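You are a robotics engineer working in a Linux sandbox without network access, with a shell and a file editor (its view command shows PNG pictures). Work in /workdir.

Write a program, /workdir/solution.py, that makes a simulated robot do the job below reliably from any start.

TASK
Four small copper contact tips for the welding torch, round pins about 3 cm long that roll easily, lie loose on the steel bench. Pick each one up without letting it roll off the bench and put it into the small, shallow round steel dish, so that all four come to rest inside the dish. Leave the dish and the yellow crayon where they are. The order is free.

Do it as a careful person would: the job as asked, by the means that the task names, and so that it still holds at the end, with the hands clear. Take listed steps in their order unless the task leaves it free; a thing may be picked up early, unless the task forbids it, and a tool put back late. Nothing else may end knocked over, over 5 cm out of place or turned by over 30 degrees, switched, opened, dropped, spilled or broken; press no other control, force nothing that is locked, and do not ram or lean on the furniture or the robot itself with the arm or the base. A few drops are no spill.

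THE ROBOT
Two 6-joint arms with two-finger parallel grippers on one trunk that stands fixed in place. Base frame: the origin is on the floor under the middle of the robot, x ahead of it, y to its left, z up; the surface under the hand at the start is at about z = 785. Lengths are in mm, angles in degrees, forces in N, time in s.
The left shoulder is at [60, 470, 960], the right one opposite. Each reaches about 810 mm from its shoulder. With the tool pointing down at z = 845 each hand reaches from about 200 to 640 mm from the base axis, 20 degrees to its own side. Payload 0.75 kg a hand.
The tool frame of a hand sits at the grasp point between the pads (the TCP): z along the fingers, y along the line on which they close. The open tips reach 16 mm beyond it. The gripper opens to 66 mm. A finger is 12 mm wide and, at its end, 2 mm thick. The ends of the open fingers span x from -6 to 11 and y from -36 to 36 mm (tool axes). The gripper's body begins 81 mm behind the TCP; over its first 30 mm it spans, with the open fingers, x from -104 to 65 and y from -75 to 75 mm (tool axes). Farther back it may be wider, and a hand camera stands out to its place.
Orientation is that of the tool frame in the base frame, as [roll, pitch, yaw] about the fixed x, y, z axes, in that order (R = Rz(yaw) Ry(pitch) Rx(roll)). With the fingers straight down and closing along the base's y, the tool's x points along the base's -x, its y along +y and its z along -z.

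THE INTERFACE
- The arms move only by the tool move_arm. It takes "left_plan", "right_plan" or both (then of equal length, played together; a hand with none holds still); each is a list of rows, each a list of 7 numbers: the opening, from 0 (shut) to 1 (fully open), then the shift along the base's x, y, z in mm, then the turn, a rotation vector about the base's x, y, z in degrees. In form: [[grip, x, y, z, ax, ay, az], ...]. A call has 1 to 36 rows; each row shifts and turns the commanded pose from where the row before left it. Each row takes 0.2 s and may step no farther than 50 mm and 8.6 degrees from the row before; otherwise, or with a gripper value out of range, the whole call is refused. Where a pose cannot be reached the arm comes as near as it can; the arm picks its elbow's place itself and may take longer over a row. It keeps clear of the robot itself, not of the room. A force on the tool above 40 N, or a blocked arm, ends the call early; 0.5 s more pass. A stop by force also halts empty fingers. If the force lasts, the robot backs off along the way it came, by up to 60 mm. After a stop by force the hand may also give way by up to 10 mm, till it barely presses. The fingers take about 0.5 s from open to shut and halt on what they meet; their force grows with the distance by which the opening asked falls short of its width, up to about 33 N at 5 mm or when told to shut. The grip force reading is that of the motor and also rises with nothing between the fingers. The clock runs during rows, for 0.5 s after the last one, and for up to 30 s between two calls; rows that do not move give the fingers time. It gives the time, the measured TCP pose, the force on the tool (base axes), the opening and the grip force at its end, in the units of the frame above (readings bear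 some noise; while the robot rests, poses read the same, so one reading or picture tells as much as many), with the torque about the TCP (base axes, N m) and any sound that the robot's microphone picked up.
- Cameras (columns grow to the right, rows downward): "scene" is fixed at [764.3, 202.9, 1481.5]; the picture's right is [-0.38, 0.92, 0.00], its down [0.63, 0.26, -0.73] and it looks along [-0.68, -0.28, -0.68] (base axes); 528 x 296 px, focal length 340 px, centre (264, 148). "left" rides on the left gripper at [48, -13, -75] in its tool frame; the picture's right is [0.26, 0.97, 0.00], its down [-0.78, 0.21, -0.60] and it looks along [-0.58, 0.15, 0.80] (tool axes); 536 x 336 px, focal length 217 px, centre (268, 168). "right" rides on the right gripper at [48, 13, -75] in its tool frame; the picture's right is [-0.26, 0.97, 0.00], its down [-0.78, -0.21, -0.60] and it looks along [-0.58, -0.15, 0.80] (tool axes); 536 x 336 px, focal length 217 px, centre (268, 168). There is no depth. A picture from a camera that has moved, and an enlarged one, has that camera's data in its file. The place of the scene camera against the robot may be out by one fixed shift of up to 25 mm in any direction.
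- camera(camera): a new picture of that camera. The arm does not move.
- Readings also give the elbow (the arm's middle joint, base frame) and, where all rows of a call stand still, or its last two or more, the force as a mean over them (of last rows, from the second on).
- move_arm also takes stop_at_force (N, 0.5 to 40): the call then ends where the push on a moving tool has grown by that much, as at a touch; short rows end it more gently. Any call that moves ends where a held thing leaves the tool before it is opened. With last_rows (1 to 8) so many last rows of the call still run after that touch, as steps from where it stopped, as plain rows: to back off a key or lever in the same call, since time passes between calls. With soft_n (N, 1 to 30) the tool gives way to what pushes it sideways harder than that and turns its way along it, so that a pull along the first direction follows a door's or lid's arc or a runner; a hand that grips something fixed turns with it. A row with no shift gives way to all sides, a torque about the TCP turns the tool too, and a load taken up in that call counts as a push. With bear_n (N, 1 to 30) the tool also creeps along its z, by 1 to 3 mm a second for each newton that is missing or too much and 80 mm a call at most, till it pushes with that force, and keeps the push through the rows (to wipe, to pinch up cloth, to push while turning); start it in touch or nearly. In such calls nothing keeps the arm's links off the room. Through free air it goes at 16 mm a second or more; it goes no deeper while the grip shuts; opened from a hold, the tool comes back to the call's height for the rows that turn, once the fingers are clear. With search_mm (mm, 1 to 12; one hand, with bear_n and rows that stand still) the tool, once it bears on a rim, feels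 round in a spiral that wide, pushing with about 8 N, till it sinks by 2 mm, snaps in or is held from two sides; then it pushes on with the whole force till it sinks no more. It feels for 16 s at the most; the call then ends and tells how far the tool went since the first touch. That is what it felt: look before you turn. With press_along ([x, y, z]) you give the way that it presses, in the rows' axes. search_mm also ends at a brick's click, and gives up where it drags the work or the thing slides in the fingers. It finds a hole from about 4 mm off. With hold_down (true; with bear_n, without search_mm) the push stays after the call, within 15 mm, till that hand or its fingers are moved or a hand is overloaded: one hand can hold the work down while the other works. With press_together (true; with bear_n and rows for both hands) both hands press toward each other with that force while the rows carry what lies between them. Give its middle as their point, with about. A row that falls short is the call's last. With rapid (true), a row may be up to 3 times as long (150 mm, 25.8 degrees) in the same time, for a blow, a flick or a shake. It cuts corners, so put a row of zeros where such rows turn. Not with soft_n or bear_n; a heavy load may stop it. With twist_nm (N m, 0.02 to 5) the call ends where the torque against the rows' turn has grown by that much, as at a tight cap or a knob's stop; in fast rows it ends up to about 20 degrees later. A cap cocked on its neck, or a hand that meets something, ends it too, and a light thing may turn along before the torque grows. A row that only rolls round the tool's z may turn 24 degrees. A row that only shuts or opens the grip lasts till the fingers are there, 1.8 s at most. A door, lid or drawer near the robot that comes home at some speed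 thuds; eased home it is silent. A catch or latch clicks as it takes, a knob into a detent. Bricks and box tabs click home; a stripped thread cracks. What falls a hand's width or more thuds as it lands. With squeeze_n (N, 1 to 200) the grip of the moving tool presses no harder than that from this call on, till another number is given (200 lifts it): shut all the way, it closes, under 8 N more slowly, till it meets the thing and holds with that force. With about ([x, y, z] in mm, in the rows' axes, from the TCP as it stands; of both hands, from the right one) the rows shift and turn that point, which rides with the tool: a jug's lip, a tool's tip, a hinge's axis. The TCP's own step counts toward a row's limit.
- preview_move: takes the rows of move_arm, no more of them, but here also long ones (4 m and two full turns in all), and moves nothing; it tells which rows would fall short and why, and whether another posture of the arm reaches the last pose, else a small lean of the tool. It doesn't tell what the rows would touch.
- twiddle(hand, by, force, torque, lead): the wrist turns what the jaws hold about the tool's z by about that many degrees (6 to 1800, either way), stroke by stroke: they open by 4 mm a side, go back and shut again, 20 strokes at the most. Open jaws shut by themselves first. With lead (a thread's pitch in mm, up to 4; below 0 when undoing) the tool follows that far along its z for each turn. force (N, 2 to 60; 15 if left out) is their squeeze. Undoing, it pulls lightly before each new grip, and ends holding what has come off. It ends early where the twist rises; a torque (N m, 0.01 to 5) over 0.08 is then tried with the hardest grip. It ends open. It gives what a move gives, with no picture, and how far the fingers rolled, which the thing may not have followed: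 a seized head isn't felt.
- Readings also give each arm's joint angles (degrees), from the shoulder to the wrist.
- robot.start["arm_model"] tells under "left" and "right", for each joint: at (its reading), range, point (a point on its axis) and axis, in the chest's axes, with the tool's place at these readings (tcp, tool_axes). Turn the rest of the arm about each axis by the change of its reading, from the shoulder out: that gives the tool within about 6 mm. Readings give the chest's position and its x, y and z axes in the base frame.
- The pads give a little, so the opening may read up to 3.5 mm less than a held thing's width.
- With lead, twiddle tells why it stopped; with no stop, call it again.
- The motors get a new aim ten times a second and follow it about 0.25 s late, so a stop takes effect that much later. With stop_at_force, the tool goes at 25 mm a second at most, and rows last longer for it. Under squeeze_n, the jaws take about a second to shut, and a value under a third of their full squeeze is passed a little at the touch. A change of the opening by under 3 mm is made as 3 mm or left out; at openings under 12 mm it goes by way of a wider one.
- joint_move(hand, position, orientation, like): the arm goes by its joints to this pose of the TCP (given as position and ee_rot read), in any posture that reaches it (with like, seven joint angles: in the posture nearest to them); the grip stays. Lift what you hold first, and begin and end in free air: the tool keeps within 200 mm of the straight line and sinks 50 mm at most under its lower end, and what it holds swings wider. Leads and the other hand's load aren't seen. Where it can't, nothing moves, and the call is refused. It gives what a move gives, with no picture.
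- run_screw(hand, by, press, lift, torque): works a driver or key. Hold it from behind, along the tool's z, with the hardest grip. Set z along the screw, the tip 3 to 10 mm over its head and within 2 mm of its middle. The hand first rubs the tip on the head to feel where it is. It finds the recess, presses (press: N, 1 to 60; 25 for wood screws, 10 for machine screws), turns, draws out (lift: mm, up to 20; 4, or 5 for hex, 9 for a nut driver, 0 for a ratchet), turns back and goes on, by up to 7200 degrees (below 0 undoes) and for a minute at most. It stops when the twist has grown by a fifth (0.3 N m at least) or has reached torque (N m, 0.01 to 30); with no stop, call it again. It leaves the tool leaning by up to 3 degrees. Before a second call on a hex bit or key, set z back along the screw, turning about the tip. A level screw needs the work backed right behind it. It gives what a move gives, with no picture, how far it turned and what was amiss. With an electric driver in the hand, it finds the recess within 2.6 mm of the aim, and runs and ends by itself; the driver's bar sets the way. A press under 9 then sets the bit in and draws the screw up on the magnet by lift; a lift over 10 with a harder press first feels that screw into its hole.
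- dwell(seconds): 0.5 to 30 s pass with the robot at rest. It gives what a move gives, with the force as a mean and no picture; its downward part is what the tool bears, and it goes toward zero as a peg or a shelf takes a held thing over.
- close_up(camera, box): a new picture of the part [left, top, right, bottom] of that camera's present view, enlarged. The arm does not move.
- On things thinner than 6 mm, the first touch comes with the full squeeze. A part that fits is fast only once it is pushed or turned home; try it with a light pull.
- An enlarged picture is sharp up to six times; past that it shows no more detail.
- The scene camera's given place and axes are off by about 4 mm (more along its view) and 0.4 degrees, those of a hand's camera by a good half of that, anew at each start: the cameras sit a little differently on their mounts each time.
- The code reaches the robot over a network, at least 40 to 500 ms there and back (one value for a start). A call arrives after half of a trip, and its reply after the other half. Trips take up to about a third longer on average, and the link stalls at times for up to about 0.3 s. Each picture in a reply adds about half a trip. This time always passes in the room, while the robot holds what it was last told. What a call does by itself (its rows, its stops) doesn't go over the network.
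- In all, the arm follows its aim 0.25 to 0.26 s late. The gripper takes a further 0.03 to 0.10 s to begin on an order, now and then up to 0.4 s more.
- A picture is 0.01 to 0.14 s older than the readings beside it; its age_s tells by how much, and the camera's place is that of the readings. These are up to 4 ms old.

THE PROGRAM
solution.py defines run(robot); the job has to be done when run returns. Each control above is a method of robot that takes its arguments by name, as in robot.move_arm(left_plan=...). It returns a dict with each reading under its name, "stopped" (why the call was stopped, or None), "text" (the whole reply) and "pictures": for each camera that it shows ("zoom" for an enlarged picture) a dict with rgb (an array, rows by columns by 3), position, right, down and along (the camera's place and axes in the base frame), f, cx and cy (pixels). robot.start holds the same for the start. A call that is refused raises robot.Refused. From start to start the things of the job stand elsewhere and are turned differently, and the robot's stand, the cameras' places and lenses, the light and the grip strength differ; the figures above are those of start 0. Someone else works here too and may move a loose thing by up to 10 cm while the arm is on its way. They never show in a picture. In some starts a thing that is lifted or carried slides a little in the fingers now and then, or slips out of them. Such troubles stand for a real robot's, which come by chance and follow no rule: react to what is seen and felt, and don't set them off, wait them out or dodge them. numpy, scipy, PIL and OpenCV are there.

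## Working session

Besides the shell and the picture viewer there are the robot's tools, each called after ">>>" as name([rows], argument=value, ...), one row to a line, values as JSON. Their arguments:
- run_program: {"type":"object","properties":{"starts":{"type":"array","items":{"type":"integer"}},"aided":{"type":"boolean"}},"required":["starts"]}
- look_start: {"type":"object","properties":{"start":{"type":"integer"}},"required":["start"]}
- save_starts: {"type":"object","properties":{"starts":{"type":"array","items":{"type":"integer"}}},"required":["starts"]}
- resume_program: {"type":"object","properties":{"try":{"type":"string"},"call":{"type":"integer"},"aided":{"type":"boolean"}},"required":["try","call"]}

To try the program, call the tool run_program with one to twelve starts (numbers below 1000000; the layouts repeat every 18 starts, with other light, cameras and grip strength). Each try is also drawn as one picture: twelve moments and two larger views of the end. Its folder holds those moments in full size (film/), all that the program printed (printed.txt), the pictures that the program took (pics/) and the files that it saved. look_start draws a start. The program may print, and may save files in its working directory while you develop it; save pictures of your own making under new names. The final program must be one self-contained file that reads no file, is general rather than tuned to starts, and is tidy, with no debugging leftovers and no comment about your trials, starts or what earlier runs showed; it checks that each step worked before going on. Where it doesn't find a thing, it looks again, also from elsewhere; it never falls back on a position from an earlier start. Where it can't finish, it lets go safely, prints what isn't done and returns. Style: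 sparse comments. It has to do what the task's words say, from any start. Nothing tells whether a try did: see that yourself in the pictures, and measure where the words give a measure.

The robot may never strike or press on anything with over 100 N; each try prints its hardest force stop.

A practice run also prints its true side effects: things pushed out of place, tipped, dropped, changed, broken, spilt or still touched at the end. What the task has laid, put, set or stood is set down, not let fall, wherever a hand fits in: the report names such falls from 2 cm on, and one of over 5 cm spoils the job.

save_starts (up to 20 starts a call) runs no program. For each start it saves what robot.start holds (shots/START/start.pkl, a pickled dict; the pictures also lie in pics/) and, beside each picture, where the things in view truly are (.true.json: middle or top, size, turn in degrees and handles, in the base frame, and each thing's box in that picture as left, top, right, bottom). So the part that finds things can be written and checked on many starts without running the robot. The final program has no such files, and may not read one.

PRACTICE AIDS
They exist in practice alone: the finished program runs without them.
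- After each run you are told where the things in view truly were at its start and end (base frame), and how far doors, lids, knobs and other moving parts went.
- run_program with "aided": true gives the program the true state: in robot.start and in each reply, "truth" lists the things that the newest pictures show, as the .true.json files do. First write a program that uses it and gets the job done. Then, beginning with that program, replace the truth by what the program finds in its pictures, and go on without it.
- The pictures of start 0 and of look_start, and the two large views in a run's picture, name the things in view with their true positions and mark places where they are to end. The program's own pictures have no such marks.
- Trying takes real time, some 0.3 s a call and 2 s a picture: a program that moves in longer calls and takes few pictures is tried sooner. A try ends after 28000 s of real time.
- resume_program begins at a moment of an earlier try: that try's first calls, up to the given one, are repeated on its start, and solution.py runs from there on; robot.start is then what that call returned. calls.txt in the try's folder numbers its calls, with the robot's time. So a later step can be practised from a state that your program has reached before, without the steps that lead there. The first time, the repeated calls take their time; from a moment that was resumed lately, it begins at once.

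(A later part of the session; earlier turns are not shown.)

View /tmp/m.png

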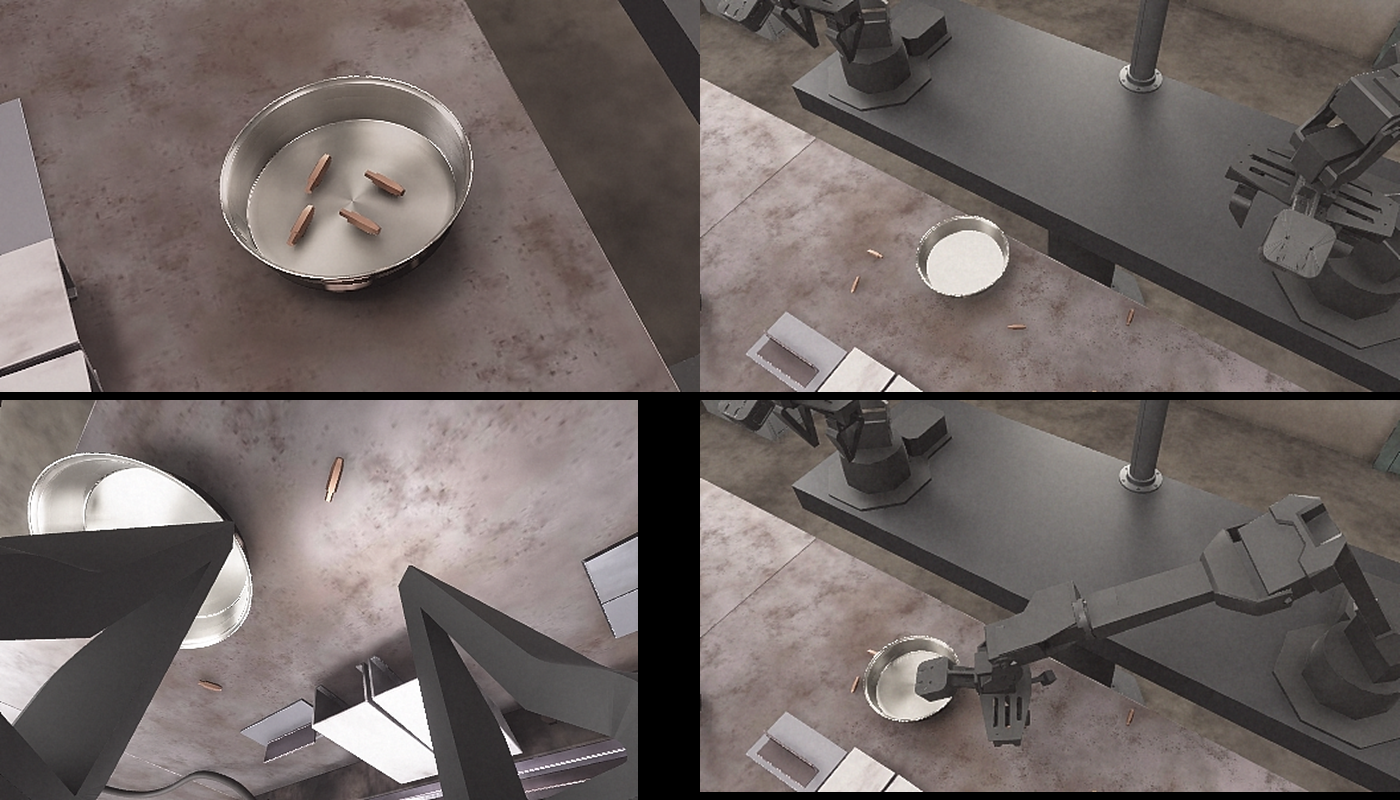

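>>> run_program(starts=[5013,5014,5015,5016,5017,5018,5019,5020,5021,5022,5023,5024])

```text
start 5013: the program ran to its end; ended at 404 s after 373 calls; force stops 0; side effects: none; picture: runs/018_start5013/film.png
truly, at the start (base frame, mm): contact tip middle [366.0, 62.0, 788.0], turned 121.0 degrees; tip dish middle [318.0, -71.0, 806.0], turned 68.0 degrees; contact tip middle [262.0, 206.0, 788.0], turned -171.0 degrees; contact tip middle [439.0, -204.0, 788.0], turned 23.0 degrees; contact tip middle [378.0, -215.0, 788.0], turned -84.0 degrees; yellow marking crayon middle [395.0, 240.0, 790.0], turned -90.0 degrees; fillet base plate middle [570.0, -200.0, 787.0], turned -90.0 degrees; angle bracket middle [587.0, -200.0, 804.0], turned -90.0 degrees; channel offcut middle [610.0, -71.0, 810.0], turned -90.0 degrees; channel offcut middle [610.0, 6.0, 810.0], turned -92.0 degrees; butt joint plate middle [564.0, 240.0, 787.0], turned -90.0 degrees
truly, at the end (base frame, mm): contact tip middle [309.0, -56.0, 802.0], turned 118.0 degrees; tip dish middle [318.0, -70.0, 806.0], turned 68.0 degrees; contact tip middle [341.0, -50.0, 802.0], turned 122.0 degrees; contact tip middle [334.0, -81.0, 802.0], turned 56.0 degrees; contact tip middle [311.0, -87.0, 802.0], turned -122.0 degrees; yellow marking crayon middle [395.0, 240.0, 790.0], turned -90.0 degrees
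truly, parts that move: near clamp handle turns from 0 (shut) to 60 (open) degrees: -0 at the start, -0 to -0 on the way, -0 at the end
Setback: a tip is not found where it was seen
Setback: a tip is not found where it was seen
Setback: a tip is not found where it was seen
Setback: a tip is not found where it was seen
Setback: a tip is not found where it was seen
All four contact tips are in the dish.

start 5014: the program ran to its end; ended at 197 s after 217 calls; force stops 0; side effects: none; picture: runs/018_start5014/film.png
truly, at the start (base frame, mm): contact tip middle [333.0, 167.0, 788.0], turned 166.0 degrees; tip dish middle [356.0, -16.0, 806.0], turned -162.0 degrees; contact tip middle [457.0, 152.0, 788.0], turned 10.0 degrees; contact tip middle [334.0, -149.0, 788.0], turned 110.0 degrees; contact tip middle [406.0, -201.0, 788.0], turned -13.0 degrees; angle bracket middle [587.0, -150.0, 804.0], turned -90.0 degrees; fillet base plate middle [570.0, -150.0, 787.0], turned -90.0 degrees; yellow marking crayon middle [395.0, 290.0, 790.0], turned -90.0 degrees; channel offcut middle [610.0, -21.0, 810.0], turned -90.0 degrees; channel offcut middle [610.0, 56.0, 810.0], turned -92.0 degrees; near frame rail middle [745.0, -108.0, 869.0], turned -90.0 degrees
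truly, at the end (base frame, mm): contact tip middle [334.0, -29.0, 802.0], turned 120.0 degrees; tip dish middle [355.0, -16.0, 806.0], turned -162.0 degrees; contact tip middle [350.0, 0.0, 802.0], turned -58.0 degrees; contact tip middle [375.0, 8.0, 802.0], turned 57.0 degrees; contact tip middle [371.0, -28.0, 802.0], turned 55.0 degrees; yellow marking crayon middle [395.0, 290.0, 790.0], turned -90.0 degrees
truly, parts that move: near clamp arm turns from 0 (shut) to 85 (open) degrees: 1.3 at the start, 1.3 to 1.3 on the way, 1.3 at the end; near clamp handle turns from 0 (shut) to 60 (open) degrees: -0 at the start, -0 to -0 on the way, -0 at the end
All four contact tips are in the dish.

start 5015: the program ran to its end; ended at 225 s after 221 calls; force stops 0; side effects: none; picture: runs/018_start5015/film.png
truly, at the start (base frame, mm): contact tip middle [356.0, 112.0, 788.0], turned 102.0 degrees; tip dish middle [417.0, -51.0, 806.0], turned 87.0 degrees; contact tip middle [362.0, 212.0, 788.0], turned 9.0 degrees; contact tip middle [323.0, -214.0, 788.0], turned 154.0 degrees; contact tip middle [433.0, -232.0, 788.0], turned -108.0 degrees; yellow marking crayon middle [395.0, 240.0, 790.0], turned -90.0 degrees; angle bracket middle [587.0, -200.0, 804.0], turned -90.0 degrees; fillet base plate middle [570.0, -200.0, 787.0], turned -90.0 degrees; channel offcut middle [610.0, -71.0, 810.0], turned -90.0 degrees; channel offcut middle [610.0, 6.0, 810.0], turned -92.0 degrees; butt joint plate middle [564.0, 240.0, 787.0], turned -90.0 degrees
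truly, at the end (base frame, mm): contact tip middle [438.0, -69.0, 802.0], turned 127.0 degrees; tip dish middle [413.0, -45.0, 806.0], turned 90.0 degrees; contact tip middle [433.0, -33.0, 802.0], turned -50.0 degrees; contact tip middle [405.0, -60.0, 802.0], turned -125.0 degrees; contact tip middle [389.0, -39.0, 802.0], turned -124.0 degrees; yellow marking crayon middle [395.0, 240.0, 790.0], turned -90.0 degrees
truly, parts that move: near clamp arm turns from 0 (shut) to 85 (open) degrees: 1.3 at the start, 1.3 to 1.3 on the way, 1.3 at the end; near clamp handle turns from 0 (shut) to 60 (open) degrees: -0 at the start, -0 to -0 on the way, -0 at the end
All four contact tips are in the dish.

start 5016: the program ran to its end; ended at 277 s after 288 calls; force stops 0; side effects: none; picture: runs/018_start5016/film.png
truly, at the start (base frame, mm): contact tip middle [388.0, 97.0, 788.0], turned -100.0 degrees; tip dish middle [316.0, -59.0, 806.0], turned -87.0 degrees; contact tip middle [399.0, 227.0, 788.0], turned 87.0 degrees; contact tip middle [477.0, -99.0, 788.0], turned 83.0 degrees; contact tip middle [416.0, -234.0, 788.0], turned 47.0 degrees; yellow marking crayon middle [395.0, 290.0, 790.0], turned -90.0 degrees; channel offcut middle [610.0, 56.0, 810.0], turned -92.0 degrees; channel offcut middle [610.0, -21.0, 810.0], turned -90.0 degrees; butt joint plate middle [564.0, 290.0, 787.0], turned -90.0 degrees; butt joint plate middle [616.0, 290.0, 787.0], turned -90.0 degrees; angle bracket middle [587.0, -150.0, 804.0], turned -90.0 degrees; fillet base plate middle [570.0, -150.0, 787.0], turned -90.0 degrees
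truly, at the end (base frame, mm): contact tip middle [312.0, -43.0, 802.0], turned -65.0 degrees; tip dish middle [316.0, -58.0, 806.0], turned -87.0 degrees; contact tip middle [297.0, -71.0, 802.0], turned 102.0 degrees; contact tip middle [322.0, -76.0, 802.0], turned 51.0 degrees; contact tip middle [345.0, -67.0, 802.0], turned 50.0 degrees; yellow marking crayon middle [395.0, 290.0, 790.0], turned -90.0 degrees
truly, parts that move: near clamp arm turns from 0 (shut) to 85 (open) degrees: 1.3 at the start, 1.3 to 1.3 on the way, 1.3 at the end; near clamp handle turns from 0 (shut) to 60 (open) degrees: -0 at the start, -0 to -0 on the way, -0 at the end
All four contact tips are in the dish.

start 5017: the program ran to its end; ended at 215 s after 232 calls; force stops 0; side effects: none; picture: runs/018_start5017/film.png
truly, at the start (base frame, mm): contact tip middle [494.0, 142.0, 788.0], turned 6.0 degrees; tip dish middle [402.0, 14.0, 806.0], turned 81.0 degrees; contact tip middle [287.0, 108.0, 788.0], turned 43.0 degrees; contact tip middle [313.0, -112.0, 788.0], turned -119.0 degrees; contact tip middle [448.0, -170.0, 788.0], turned 66.0 degrees; yellow marking crayon middle [395.0, 340.0, 790.0], turned -90.0 degrees; channel offcut middle [610.0, 106.0, 810.0], turned -92.0 degrees; channel offcut middle [610.0, 29.0, 810.0], turned -90.0 degrees; angle bracket middle [587.0, -100.0, 804.0], turned -90.0 degrees; fillet base plate middle [570.0, -100.0, 787.0], turned -90.0 degrees; butt joint plate middle [564.0, 340.0, 787.0], turned -90.0 degrees; butt joint plate middle [616.0, 340.0, 787.0], turned -90.0 degrees
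truly, at the end (base frame, mm): contact tip middle [400.0, 24.0, 802.0], turned -56.0 degrees; tip dish middle [402.0, 14.0, 806.0], turned 81.0 degrees; contact tip middle [381.0, 24.0, 802.0], turned -58.0 degrees; contact tip middle [422.0, 3.0, 802.0], turned -126.0 degrees; contact tip middle [399.0, -7.0, 802.0], turned 59.0 degrees
truly, parts that move: near clamp arm turns from 0 (shut) to 85 (open) degrees: 1.3 at the start, 1.3 to 1.3 on the way, 1.3 at the end; near clamp handle turns from 0 (shut) to 60 (open) degrees: -0 at the start, -0 to -0 on the way, -0 at the end
All four contact tips are in the dish.

start 5018: the program ran to its end; ended at 265 s after 221 calls; force stops 0; side effects: none; picture: runs/018_start5018/film.png
truly, at the start (base frame, mm): contact tip middle [263.0, 118.0, 788.0], turned -109.0 degrees; tip dish middle [330.0, -40.0, 806.0], turned 163.0 degrees; contact tip middle [407.0, 143.0, 788.0], turned -135.0 degrees; contact tip middle [471.0, -121.0, 788.0], turned 99.0 degrees; contact tip middle [458.0, -180.0, 788.0], turned 169.0 degrees; yellow marking crayon middle [395.0, 340.0, 790.0], turned -90.0 degrees; channel offcut middle [610.0, 106.0, 810.0], turned -92.0 degrees; channel offcut middle [610.0, 29.0, 810.0], turned -90.0 degrees; angle bracket middle [587.0, -100.0, 804.0], turned -90.0 degrees; fillet base plate middle [570.0, -100.0, 787.0], turned -90.0 degrees; butt joint plate middle [564.0, 340.0, 787.0], turned -90.0 degrees; butt joint plate middle [616.0, 340.0, 787.0], turned -90.0 degrees
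truly, at the end (base frame, mm): contact tip middle [304.0, -44.0, 802.0], turned -65.0 degrees; tip dish middle [329.0, -39.0, 806.0], turned 162.0 degrees; contact tip middle [331.0, -64.0, 802.0], turned 116.0 degrees; contact tip middle [323.0, -10.0, 802.0], turned 61.0 degrees; contact tip middle [345.0, -33.0, 802.0], turned -122.0 degrees; yellow marking crayon middle [395.0, 340.0, 790.0], turned -90.0 degrees
truly, parts that move: near clamp arm turns from 0 (shut) to 85 (open) degrees: 1.3 at the start, 1.3 to 1.3 on the way, 1.3 at the end; near clamp handle turns from 0 (shut) to 60 (open) degrees: -0 at the start, -0 to -0 on the way, -0 at the end; first ram pusher slides from 0 (shut) to 25 (open) mm: 21.7 at the start, 21.7 to 21.7 on the way, 21.7 at the end
All four contact tips are in the dish.

start 5019: the program ran to its end; ended at 303 s after 232 calls; force stops 0; side effects: none; picture: runs/018_start5019/film.png
truly, at the start (base frame, mm): contact tip middle [368.0, 240.0, 788.0], turned -175.0 degrees; tip dish middle [409.0, -38.0, 806.0], turned -76.0 degrees; contact tip middle [322.0, 187.0, 788.0], turned 145.0 degrees; contact tip middle [500.0, -160.0, 788.0], turned 138.0 degrees; contact tip middle [430.0, -250.0, 788.0], turned 128.0 degrees; yellow marking crayon middle [445.0, 290.0, 790.0], turned -90.0 degrees; butt joint plate middle [614.0, 290.0, 787.0], turned -90.0 degrees; channel offcut middle [660.0, 56.0, 810.0], turned -92.0 degrees
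truly, at the end (base frame, mm): contact tip middle [416.0, -14.0, 802.0], turned 128.0 degrees; tip dish middle [408.0, -37.0, 806.0], turned -76.0 degrees; contact tip middle [383.0, -28.0, 802.0], turned 123.0 degrees; contact tip middle [399.0, -52.0, 802.0], turned -131.0 degrees
truly, parts that move: near clamp arm turns from 0 (shut) to 85 (open) degrees: 1.3 at the start, 1.3 to 1.3 on the way, 1.3 at the end; near clamp handle turns from 0 (shut) to 60 (open) degrees: -0 at the start, -0 to -0 on the way, -0 at the end
All four contact tips are in the dish.

start 5020: the program ran to its end; ended at 177 s after 191 calls; force stops 0; side effects: none; picture: runs/018_start5020/film.png
truly, at the start (base frame, mm): contact tip middle [363.0, 135.0, 788.0], turned 120.0 degrees; tip dish middle [317.0, -18.0, 806.0], turned -37.0 degrees; contact tip middle [271.0, 300.0, 788.0], turned 17.0 degrees; contact tip middle [324.0, -153.0, 788.0], turned 59.0 degrees; contact tip middle [328.0, -316.0, 788.0], turned -145.0 degrees; yellow marking crayon middle [395.0, 290.0, 790.0], turned -90.0 degrees; fillet base plate middle [570.0, -150.0, 787.0], turned -90.0 degrees; angle bracket middle [587.0, -150.0, 804.0], turned -90.0 degrees; channel offcut middle [610.0, 56.0, 810.0], turned -92.0 degrees; butt joint plate middle [564.0, 290.0, 787.0], turned -90.0 degrees; channel offcut middle [610.0, -21.0, 810.0], turned -90.0 degrees; butt joint plate middle [616.0, 290.0, 787.0], turned -90.0 degrees
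truly, at the end (base frame, mm): contact tip middle [337.0, -5.0, 802.0], turned 119.0 degrees; tip dish middle [317.0, -18.0, 806.0], turned -37.0 degrees; contact tip middle [302.0, -2.0, 802.0], turned -64.0 degrees; contact tip middle [339.0, -40.0, 802.0], turned 53.0 degrees; contact tip middle [313.0, -40.0, 802.0], turned -124.0 degrees; yellow marking crayon middle [395.0, 290.0, 790.0], turned -90.0 degrees
truly, parts that move: near clamp arm turns from 0 (shut) to 85 (open) degrees: 1.3 at the start, 1.3 to 1.3 on the way, 1.3 at the end
All four contact tips are in the dish.

start 5021: the program ran to its end; ended at 284 s after 222 calls; force stops 0; side effects: none; picture: runs/018_start5021/film.png
truly, at the start (base frame, mm): contact tip middle [437.0, 19.0, 788.0], turned 22.0 degrees; tip dish middle [308.0, -17.0, 806.0], turned -146.0 degrees; contact tip middle [266.0, 143.0, 788.0], turned 165.0 degrees; contact tip middle [325.0, -208.0, 788.0], turned 114.0 degrees; contact tip middle [338.0, -430.0, 788.0], turned 43.0 degrees; angle bracket middle [587.0, -200.0, 804.0], turned -90.0 degrees; fillet base plate middle [570.0, -200.0, 787.0], turned -90.0 degrees; channel offcut middle [610.0, 6.0, 810.0], turned -92.0 degrees; channel offcut middle [610.0, -71.0, 810.0], turned -90.0 degrees; butt joint plate middle [564.0, 240.0, 787.0], turned -90.0 degrees
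truly, at the end (base frame, mm): contact tip middle [296.0, 4.0, 802.0], turned -62.0 degrees; tip dish middle [308.0, -17.0, 806.0], turned -146.0 degrees; contact tip middle [332.0, -7.0, 802.0], turned 122.0 degrees; contact tip middle [302.0, -32.0, 802.0], turned -118.0 degrees; contact tip middle [280.0, -18.0, 802.0], turned 65.0 degrees
truly, parts that move: near clamp arm turns from 0 (shut) to 85 (open) degrees: 1.3 at the start, 1.3 to 1.3 on the way, 1.3 at the end; first ram pusher slides from 0 (shut) to 25 (open) mm: 21.7 at the start, 21.7 to 21.7 on the way, 21.7 at the end; near clamp handle turns from 0 (shut) to 60 (open) degrees: -0 at the start, -0 to -0 on the way, -0 at the end
All four contact tips are in the dish.

start 5022: the program ran to its end; ended at 615 s after 656 calls; force stops 0; side effects: none; picture: runs/018_start5022/film.png
truly, at the start (base frame, mm): contact tip middle [382.0, 192.0, 788.0], turned 84.0 degrees; tip dish middle [292.0, -8.0, 806.0], turned -3.0 degrees; contact tip middle [377.0, 136.0, 788.0], turned -167.0 degrees; contact tip middle [314.0, -174.0, 788.0], turned -167.0 degrees; contact tip middle [330.0, -272.0, 788.0], turned -63.0 degrees; yellow marking crayon middle [395.0, 290.0, 790.0], turned -90.0 degrees; channel offcut middle [610.0, 56.0, 810.0], turned -92.0 degrees; channel offcut middle [610.0, -21.0, 810.0], turned -90.0 degrees; butt joint plate middle [564.0, 290.0, 787.0], turned -90.0 degrees; butt joint plate middle [616.0, 290.0, 787.0], turned -90.0 degrees; fillet base plate middle [570.0, -150.0, 787.0], turned -90.0 degrees; angle bracket middle [587.0, -150.0, 804.0], turned -90.0 degrees
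truly, at the end (base frame, mm): contact tip middle [321.0, -9.0, 802.0], turned 119.0 degrees; tip dish middle [292.0, -8.0, 806.0], turned -4.0 degrees; contact tip middle [287.0, 13.0, 802.0], turned 116.0 degrees; contact tip middle [267.0, -17.0, 802.0], turned -117.0 degrees; contact tip middle [302.0, -36.0, 802.0], turned -159.0 degrees; yellow marking crayon middle [395.0, 290.0, 790.0], turned -90.0 degrees
truly, parts that move: near clamp arm turns from 0 (shut) to 85 (open) degrees: 1.3 at the start, 1.3 to 1.3 on the way, 1.3 at the end; near clamp handle turns from 0 (shut) to 60 (open) degrees: -0 at the start, -0 to -0 on the way, -0 at the end; first ram pusher slides from 0 (shut) to 25 (open) mm: 21.7 at the start, 21.7 to 21.7 on the way, 21.7 at the end
Setback: a tip slipped from the fingers
Setback: a tip is not found where it was seen
Setback: a tip is not found where it was seen
Setback: a tip is not found where it was seen
Setback: a tip is not seen under the fingers
All four contact tips are in the dish.

start 5023: the program ran to its end; ended at 226 s after 194 calls; force stops 0; side effects: none; picture: runs/018_start5023/film.png
truly, at the start (base frame, mm): contact tip middle [319.0, 283.0, 788.0], turned -66.0 degrees; tip dish middle [349.0, 35.0, 806.0], turned 102.0 degrees; contact tip middle [453.0, 168.0, 788.0], turned 37.0 degrees; contact tip middle [356.0, -131.0, 788.0], turned 169.0 degrees; contact tip middle [416.0, -302.0, 788.0], turned -113.0 degrees; yellow marking crayon middle [395.0, 340.0, 790.0], turned -90.0 degrees; angle bracket middle [587.0, -100.0, 804.0], turned -90.0 degrees; fillet base plate middle [570.0, -100.0, 787.0], turned -90.0 degrees; channel offcut middle [610.0, 106.0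, 810.0], turned -92.0 degrees; channel offcut middle [610.0, 29.0, 810.0], turned -90.0 degrees; butt joint plate middle [564.0, 340.0, 787.0], turned -90.0 degrees; butt joint plate middle [616.0, 340.0, 787.0], turned -90.0 degrees; near frame rail middle [746.0, -58.0, 869.0], turned -90.0 degrees
truly, at the end (base frame, mm): contact tip middle [358.0, 52.0, 802.0], turned -57.0 degrees; tip dish middle [349.0, 35.0, 806.0], turned 102.0 degrees; contact tip middle [320.0, 45.0, 802.0], turned -61.0 degrees; contact tip middle [362.0, 21.0, 802.0], turned -121.0 degrees; contact tip middle [333.0, 21.0, 802.0], turned -118.0 degrees; yellow marking crayon middle [395.0, 340.0, 790.0], turned -90.0 degrees
truly, parts that move: near clamp arm turns from 0 (shut) to 85 (open) degrees: 1.3 at the start, 1.3 to 1.3 on the way, 1.3 at the end; near clamp handle turns from 0 (shut) to 60 (open) degrees: -0 at the start, -0 to -0 on the way, -0 at the end; first ram pusher slides from 0 (shut) to 25 (open) mm: 21.7 at the start, 21.7 to 21.7 on the way, 21.7 at the end
All four contact tips are in the dish.

start 5024: the program ran to its end; ended at 268 s after 246 calls; force stops 0; side effects: none; picture: runs/018_start5024/film.png
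truly, at the start (base frame, mm): contact tip middle [458.0, 193.0, 788.0], turned -58.0 degrees; tip dish middle [349.0, -71.0, 806.0], turned 133.0 degrees; contact tip middle [414.0, 203.0, 788.0], turned 130.0 degrees; contact tip middle [494.0, -143.0, 788.0], turned 153.0 degrees; contact tip middle [301.0, -373.0, 788.0], turned 58.0 degrees; yellow marking crayon middle [395.0, 290.0, 790.0], turned -90.0 degrees; channel offcut middle [610.0, 56.0, 810.0], turned -92.0 degrees; butt joint plate middle [564.0, 290.0, 787.0], turned -90.0 degrees; channel offcut middle [610.0, -21.0, 810.0], turned -90.0 degrees; butt joint plate middle [616.0, 290.0, 787.0], turned -90.0 degrees; fillet base plate middle [570.0, -150.0, 787.0], turned -90.0 degrees; angle bracket middle [587.0, -150.0, 804.0], turned -90.0 degrees
truly, at the end (base frame, mm): contact tip middle [362.0, -45.0, 802.0], turned -57.0 degrees; tip dish middle [349.0, -70.0, 806.0], turned 134.0 degrees; contact tip middle [330.0, -62.0, 802.0], turned 119.0 degrees; contact tip middle [362.0, -87.0, 802.0], turned -127.0 degrees; contact tip middle [338.0, -94.0, 802.0], turned -125.0 degrees; yellow marking crayon middle [395.0, 290.0, 790.0], turned -90.0 degrees
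truly, parts that move: near clamp arm turns from 0 (shut) to 85 (open) degrees: 1.3 at the start, 1.3 to 1.3 on the way, 1.3 at the end; near clamp handle turns from 0 (shut) to 60 (open) degrees: -0 at the start, -0 to -0 on the way, -0 at the end
Setback: a tip slipped from the fingers
All four contact tips are in the dish.
```

```bash
cd /workdir && for r in 018_start5013 018_start5022 018_start5019; do echo $r; ls runs/$r/pics | grep png | sed 's/.png//; s/_zoom/z/; s/_scene/S/; s/_left/L/; s/_right/R/' | tr '\n' ' '; echo; done; cat runs/018_start5013/pics/018*.json | head -40
```

```text
018_start5013
000L 000R 000S 003S 004z 005z 006z 007z 008z 010z 011z 012z 013z 014z 015z 017z 018z 019z 022L 023z 026L 027z 028S 030z 039z 045L 072L 073z 076L 077z 078S 080z 093z 098L 125R 126z 129R 130z 131S 133z 143z 159z 165R 184R 185z 187R 188z 190S 191z 192z 193z 194z 195z 196z 197z 198z 199z 200z 202z 203z 204z 205z 207R 208z 210R 211z 214S 215z 216z 217z 218z 219z 220z 221z 222z 223z 224z 226z 227z 228z 229z 231R 232z 234R 235z 238S 239z 240z 241z 242z 243z 244z 245z 246z 247z 248z 249z 250z 251z 253z 255R 256z 258R 259z 261S 262z 263z 264z 265z 266z 267z 268z 269z 270z 271z 272z 273z 274z 275z 278R 279z 281R 282z 284S 285z 286z 287z 288z 289z 290z 291z 292z 293z 294z 295z 296z 297z 298z 301R 302z 304R 305z 307R 308z 311L 312z 313z 316L 317z 318z 320L 321z 322z 324L 325z 326z 328L 329z 330z 333L 334z 335z 337L 338z 339z 341L 342z 343z 346R 347z 348z 351R 352z 353z 355R 356z 359R 360z 361S 363z 373z 379R 394S 395z 396z 397z 398z 399z 400z 401z 402z 403z 404z 405z 406z 407z 408z 
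018_start5022
000L 000R 000S 003S 004z 005z 006z 007z 008z 010z 011z 012z 013z 014z 017L 018z 021L 022z 023S 025z 037z 044L 065L 066z 070L 071z 072S 074z 090z 096L 119R 120z 123R 124z 126S 128z 146z 152R 177R 178z 181R 182z 183S 185z 201z 209S 210z 211z 212z 213z 214z 215z 216z 217z 218z 220z 222L 223z 224z 226L 227z 228z 230L 231z 232z 235L 236z 237z 239L 240z 241z 243L 244z 245z 247L 248z 249z 252L 253z 254z 257R 258z 259z 261R 262z 263z 265R 266z 267z 270R 271z 272z 274R 275z 276z 278R 279z 280z 282R 283z 284z 287R 288z 289z 291R 292z 294R 295z 298R 299z 302S 303z 304z 305z 306z 307z 308z 309z 310z 311z 312z 314L 315z 316z 319L 320z 321z 323L 324z 325z 327L 328z 329z 331L 332z 333z 335L 336z 337z 340L 341z 342z 344L 345z 346z 349R 350z 351z 353R 354z 355z 357R 358z 360z 362R 363z 364z 366R 367z 368z 370R 371z 372z 374R 375z 376z 379R 380z 381z 383R 384z 386R 387z 390R 391z 393S 394z 395z 396z 397z 398z 399z 400z 401z 402z 403z 405L 406z 407z 410L 411z 412z 414L 415z 416z 418L 419z 420z 422L 423z 424z 426L 427z 428z 430L 431z 432z 435L 436z 437z 440R 441z 442z 444R 445z 446z 448R 449z 450z 452R 453z 454z 456R 457z 458z 461R 462z 463z 465R 466z 467z 469R 470z 471z 473R 474z 477R 478z 480R 481z 483S 484z 485z 486z 487z 488z 489z 490z 491z 492z 493z 495L 496z 497z 499L 500z 501z 503L 504z 505z 507L 508z 509z 513L 514z 515z 517L 518z 519z 521L 522z 523z 525L 526z 527z 530R 531z 532z 534R 535z 536z 538R 539z 540z 542R 543z 545z 547R 548z 549z 551R 552z 553z 555R 556z 557z 559R 560z 561z 563R 564z 566R 567z 570R 571z 574R 575z 579L 580z 583R 584z 587R 588z 591S 592z 593z 594z 595z 596z 597z 598z 599z 600z 601z 603L 604z 605z 607L 608z 609z 611L 612z 613z 615L 616z 617z 619L 620z 621z 623L 624z 626z 628L 629z 630z 632L 633z 634z 637R 638z 639z 641R 642z 643z 645R 646z 647z 649R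 650z 651z 653R 654z 655z 657R 658z 659z 661R 662z 663z 666R 667z 668z 670R 671z 673R 674z 677R 678z 680R 681z 685L 686z 688L 689z 693L 694z 696L 697z 
018_start5019
000L 000R 000S 003S 004z 005z 006z 007z 009z 010z 011z 012z 014z 015z 018L 019z 022L 024z 025S 027z 043z 055z 073z 089z 094L 115L 116z 120L 121z 122S 124z 138z 144L 168R 169z 172R 173z 174S 176z 187z 193R 212R 213z 217R 218z 219S 221z 233z 238R 256S 257z 258z 259z 260z 261z 262z 263z 264z 265z 
{"position": [-107.4, -329.8, 1593.4], "right": [0.7067, -0.7075, 0.0], "down": [-0.5508, -0.5501, -0.6277], "along": [0.4441, 0.4436, -0.7785], "f": 1219.9, "cx": -264.0, "cy": 49.0, "age_s": 0.065}
```

View /workdir/runs/018_start5022/film.png

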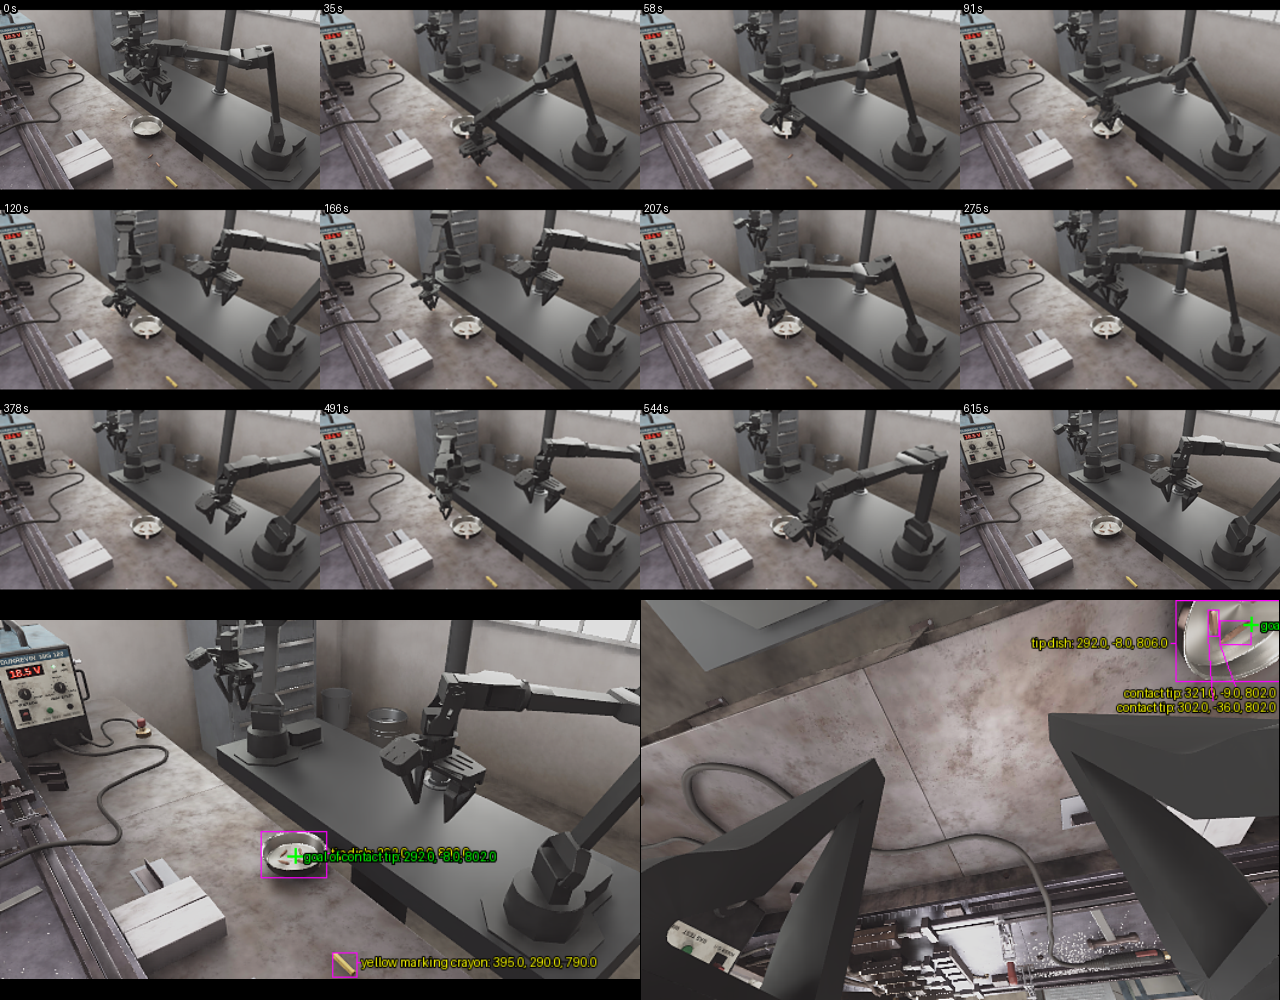

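```bash
cd /workdir && cat > mont.py <<'EOF'
import sys,glob
from PIL import Image, ImageDraw
run=sys.argv[1]; idx=sys.argv[2:]
W,H=500,314; C=3
m=Image.new('RGB',(C*W,((len(idx)+C-1)//C)*H))
for i,k in enumerate(idx):
    r=run
    if ':' in k: r,k=k.split(':')
    f=glob.glob(f'runs/{r}/pics/{int(k):03d}_*.png')[0]
    im=Image.open(f).convert('RGB'); s=min(W/im.width,H/im.height)
    im=im.resize((int(im.width*s),int(im.height*s)),Image.LANCZOS)
    ImageDraw.Draw(im).text((3,3),r[-5:]+' '+f.split('/')[-1],fill=(0,255,0))
    m.paste(im,((i%C)*W,(i//C)*H))
m.save('/tmp/m.png')
EOF
python3 mont.py 018_start5022 210 291 292 294 295 299 574 575 580 584 587 588
```

```text
(no output)
```

View /tmp/m.png

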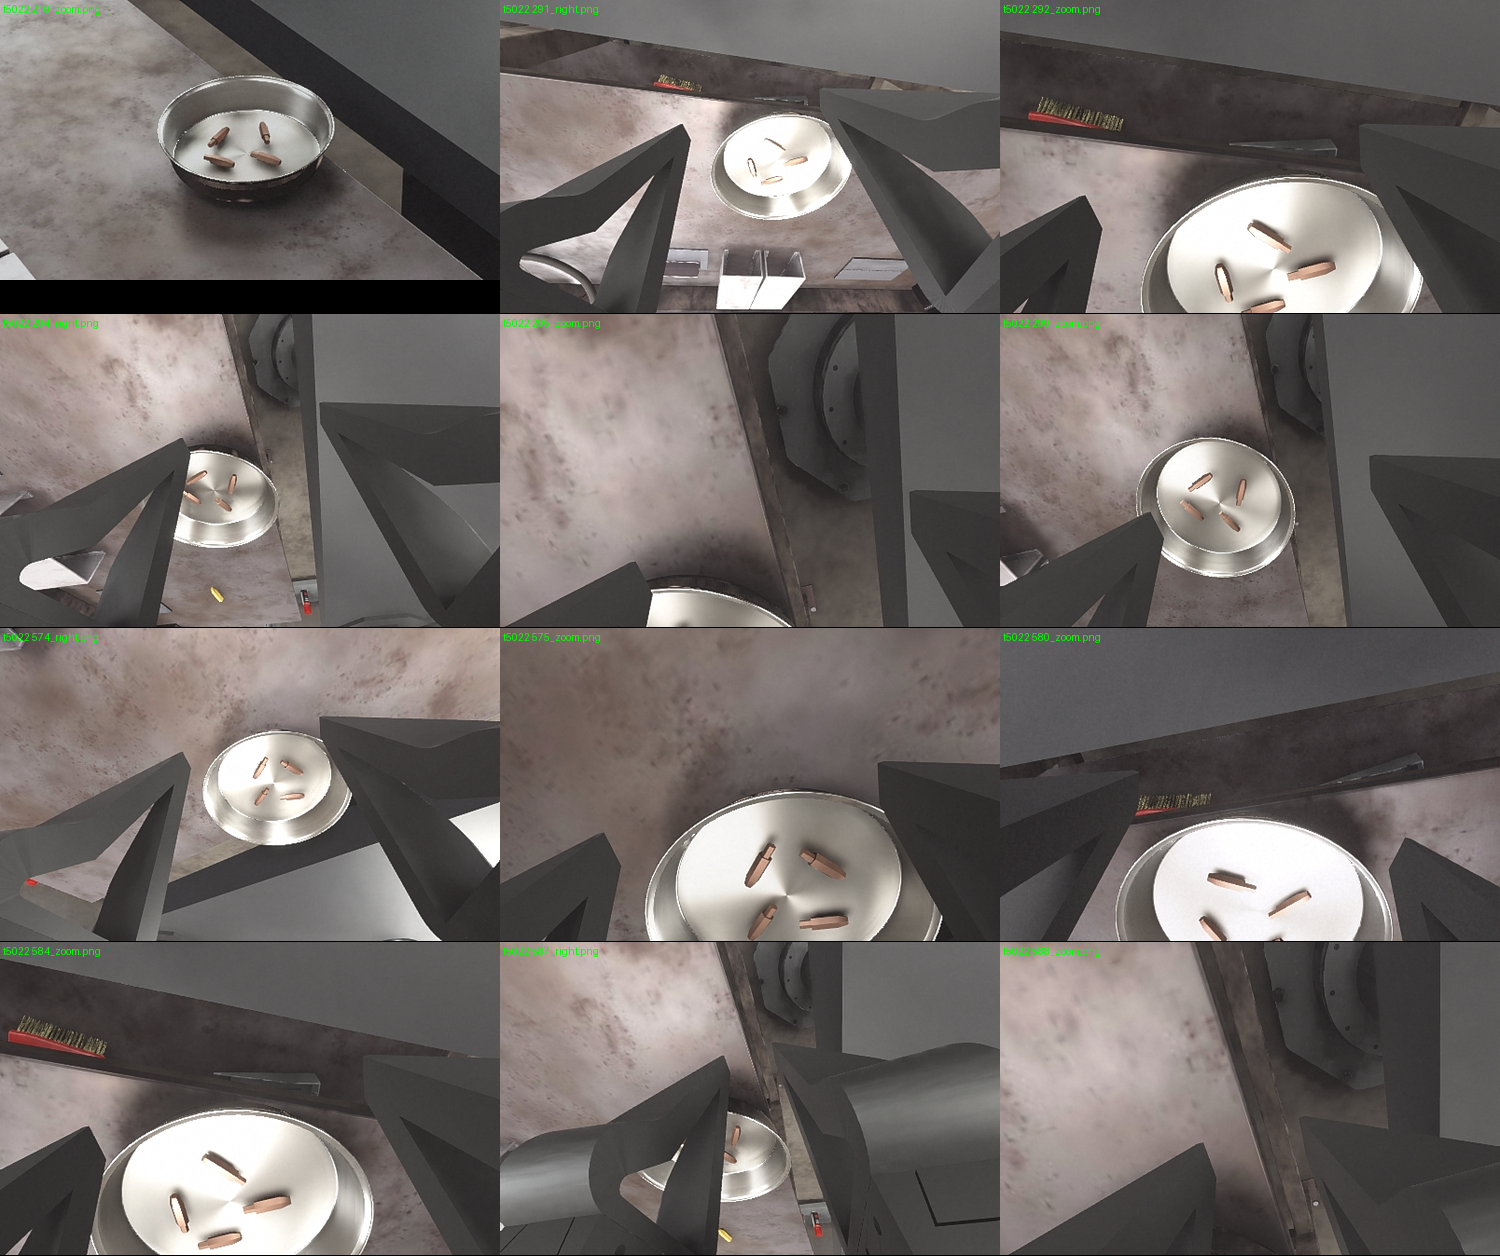

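```bash
cd /workdir && python3 mont.py 018_start5013 3 184 185 187 188 190 191 207 208 211 355 356 018_start5019:257
```

```text
(no output)
```

View /tmp/m.png

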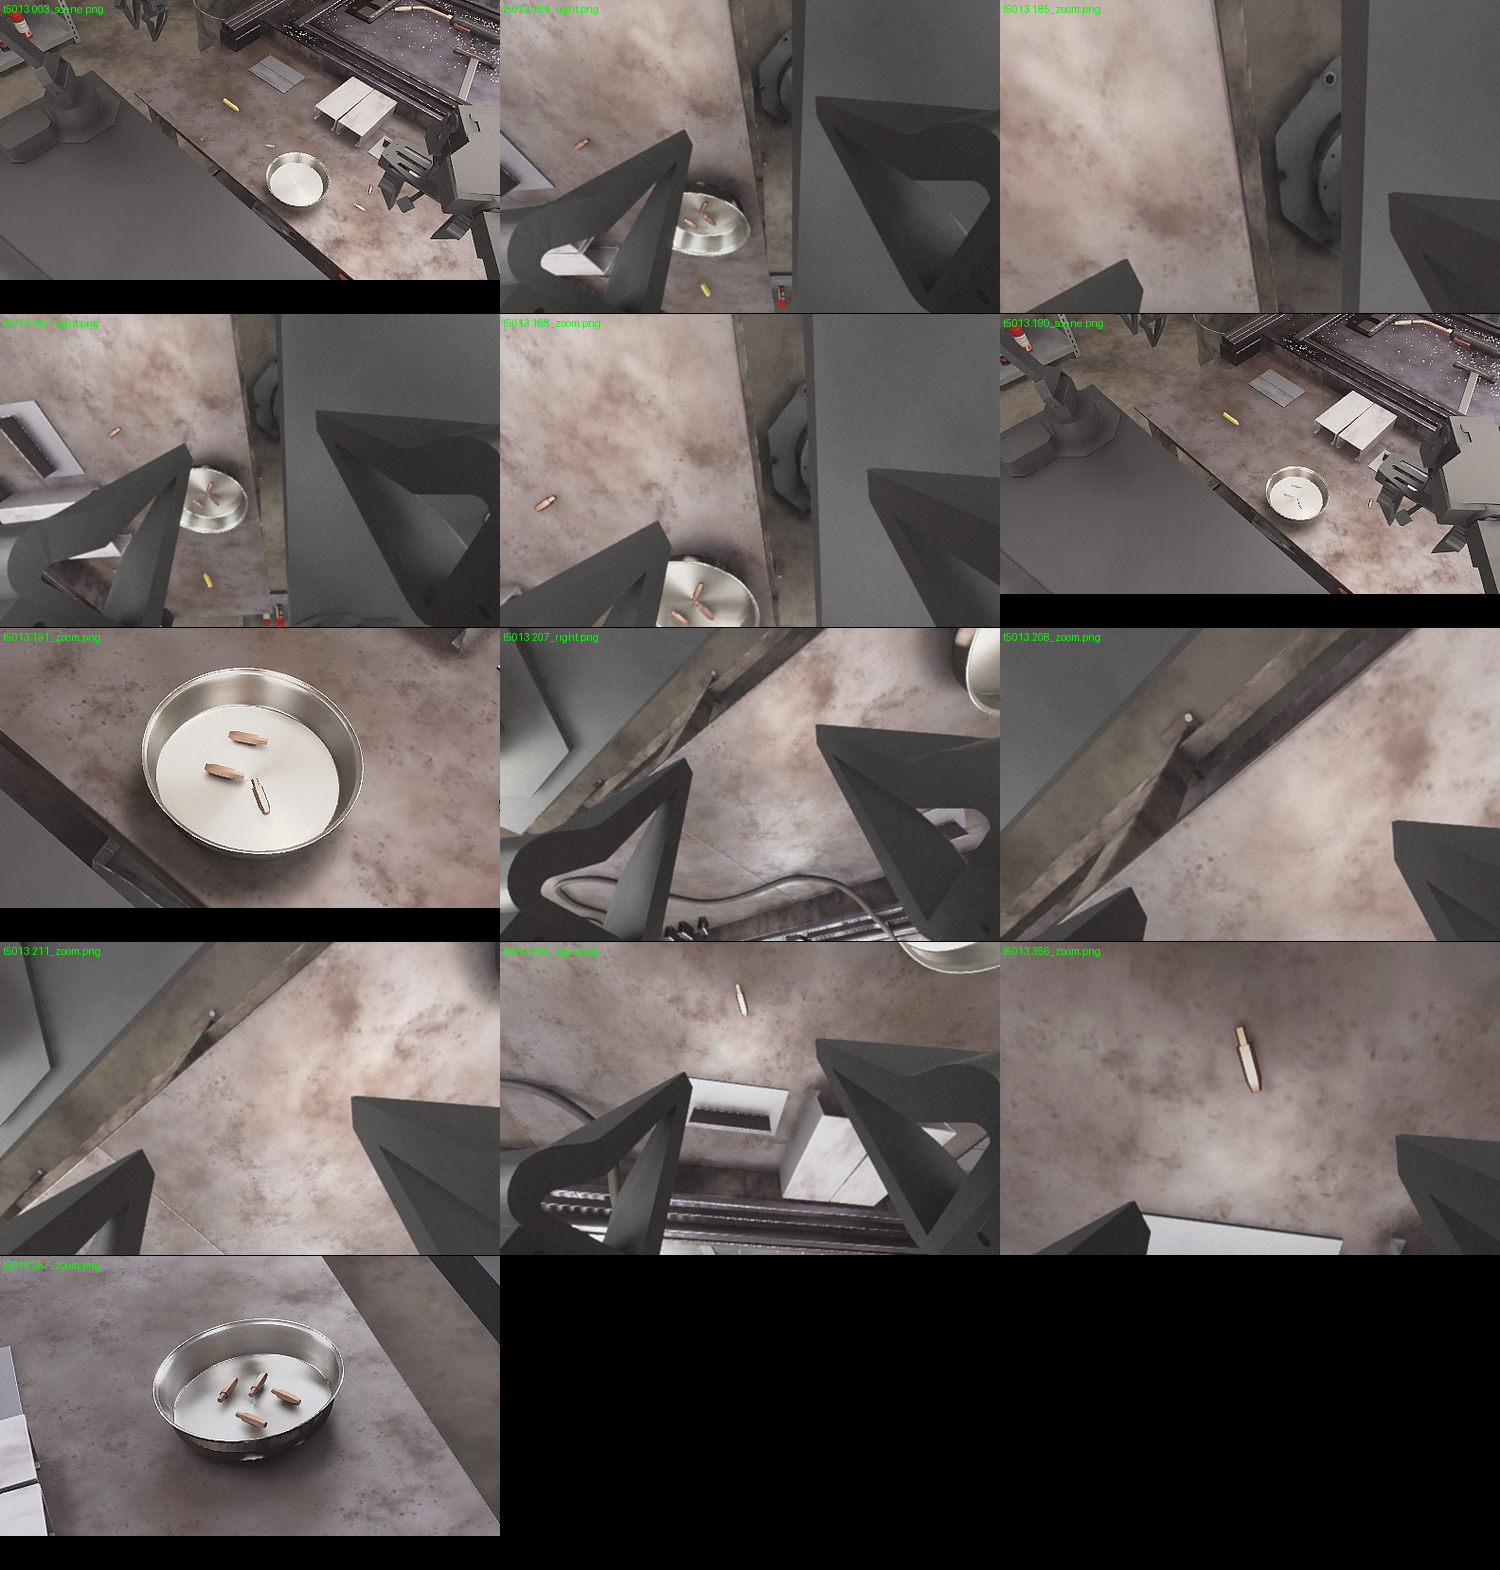

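```bash
cd /workdir && cat util.py | head -40; cat tsurvey.py | head -60; ls; ls shots | wc -l
```

```text
import pickle,cv2,numpy as np
from mont import mont
def load(d): return pickle.load(open(f'/workdir/runs/{d}/log.pkl','rb'))
def pics(d,tags):
    return [e for e in load(d) if e[0]=='pic' and e[2] in tags]
def bgr(e): return np.ascontiguousarray(e[3]['rgb'][:,:,::-1])
def proj(c,P):
    d=np.asarray(P,float)-c['position']; z=d@c['along']
    return np.stack([c['cx']+c['f']*(d@c['right'])/z,c['cy']+c['f']*(d@c['down'])/z],-1)
def ortho(c,x0,x1,y0,y1,res,z):
    X,Y=np.meshgrid(np.arange(x0,x1,res),np.arange(y0,y1,res),indexing='ij')
    uv=(proj(c,np.dstack([X,Y,np.full_like(X,z)]))-0.5).astype(np.float32)
    return cv2.remap(c['rgb'],uv[...,0],uv[...,1],cv2.INTER_LINEAR)
from tsight import *
from multiprocessing import Pool
import re
def one(d):
    L=load(d); out=[]; dish=None
    for i,e in enumerate(L):
        if e[0]=='pic': last=e
        if e[0]=='call' and e[1]=='find_dish' and e[2][-2]=='survey' and e[3]!='None': dish=np.array(e[3].strip('[]').split(),float)
        if e[0]=='call' and e[1]=='survey': break
        if e[0]=='call' and e[1]=='find_pins' and last[5]['box'][2]-last[5]['box'][0]>160 and 'Pin' in e[3]:
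            v=View(last[3]); v.hide_dish(dish); out+=find_pins(v,WORK_LOW,WORK_HIGH)
    return d,[round(p.score,2) for p in distinct(out)]
if __name__=='__main__':
    ds=[d.split('/')[1] for p in sys.argv[1:] for d in sorted(glob.glob('runs/'+p))]
    for r in Pool(2).map(one,ds): print(r[0][-3:],r[1],end='; ')
aided1.py
aided2.py
base.py
brief.sh
fam.py
fam2.py
harness.py
inj_drop.py
inj_e2e.py
inj_near.py
kin.py
lastdish.py
mk.sh
mont.py
near.sh
pics
runs
shots
showp.py
sol.py
sol_v1.py
sol_v2.py
sol_v3.py
sol_v4.py
sol_v5.py
solution.py
st1.py
st2.py
st3.py
st4.py
start0
stat_carry.py
stat_dish.py
summ.py
tboth.py
tcray.py
tdish.py
tdish2.py
thue.py
tsight.py
tsight2.py
tsurvey.py
tv.py
tv2.py
tv3.py
tv4.py
util.py
vis.py
18
```

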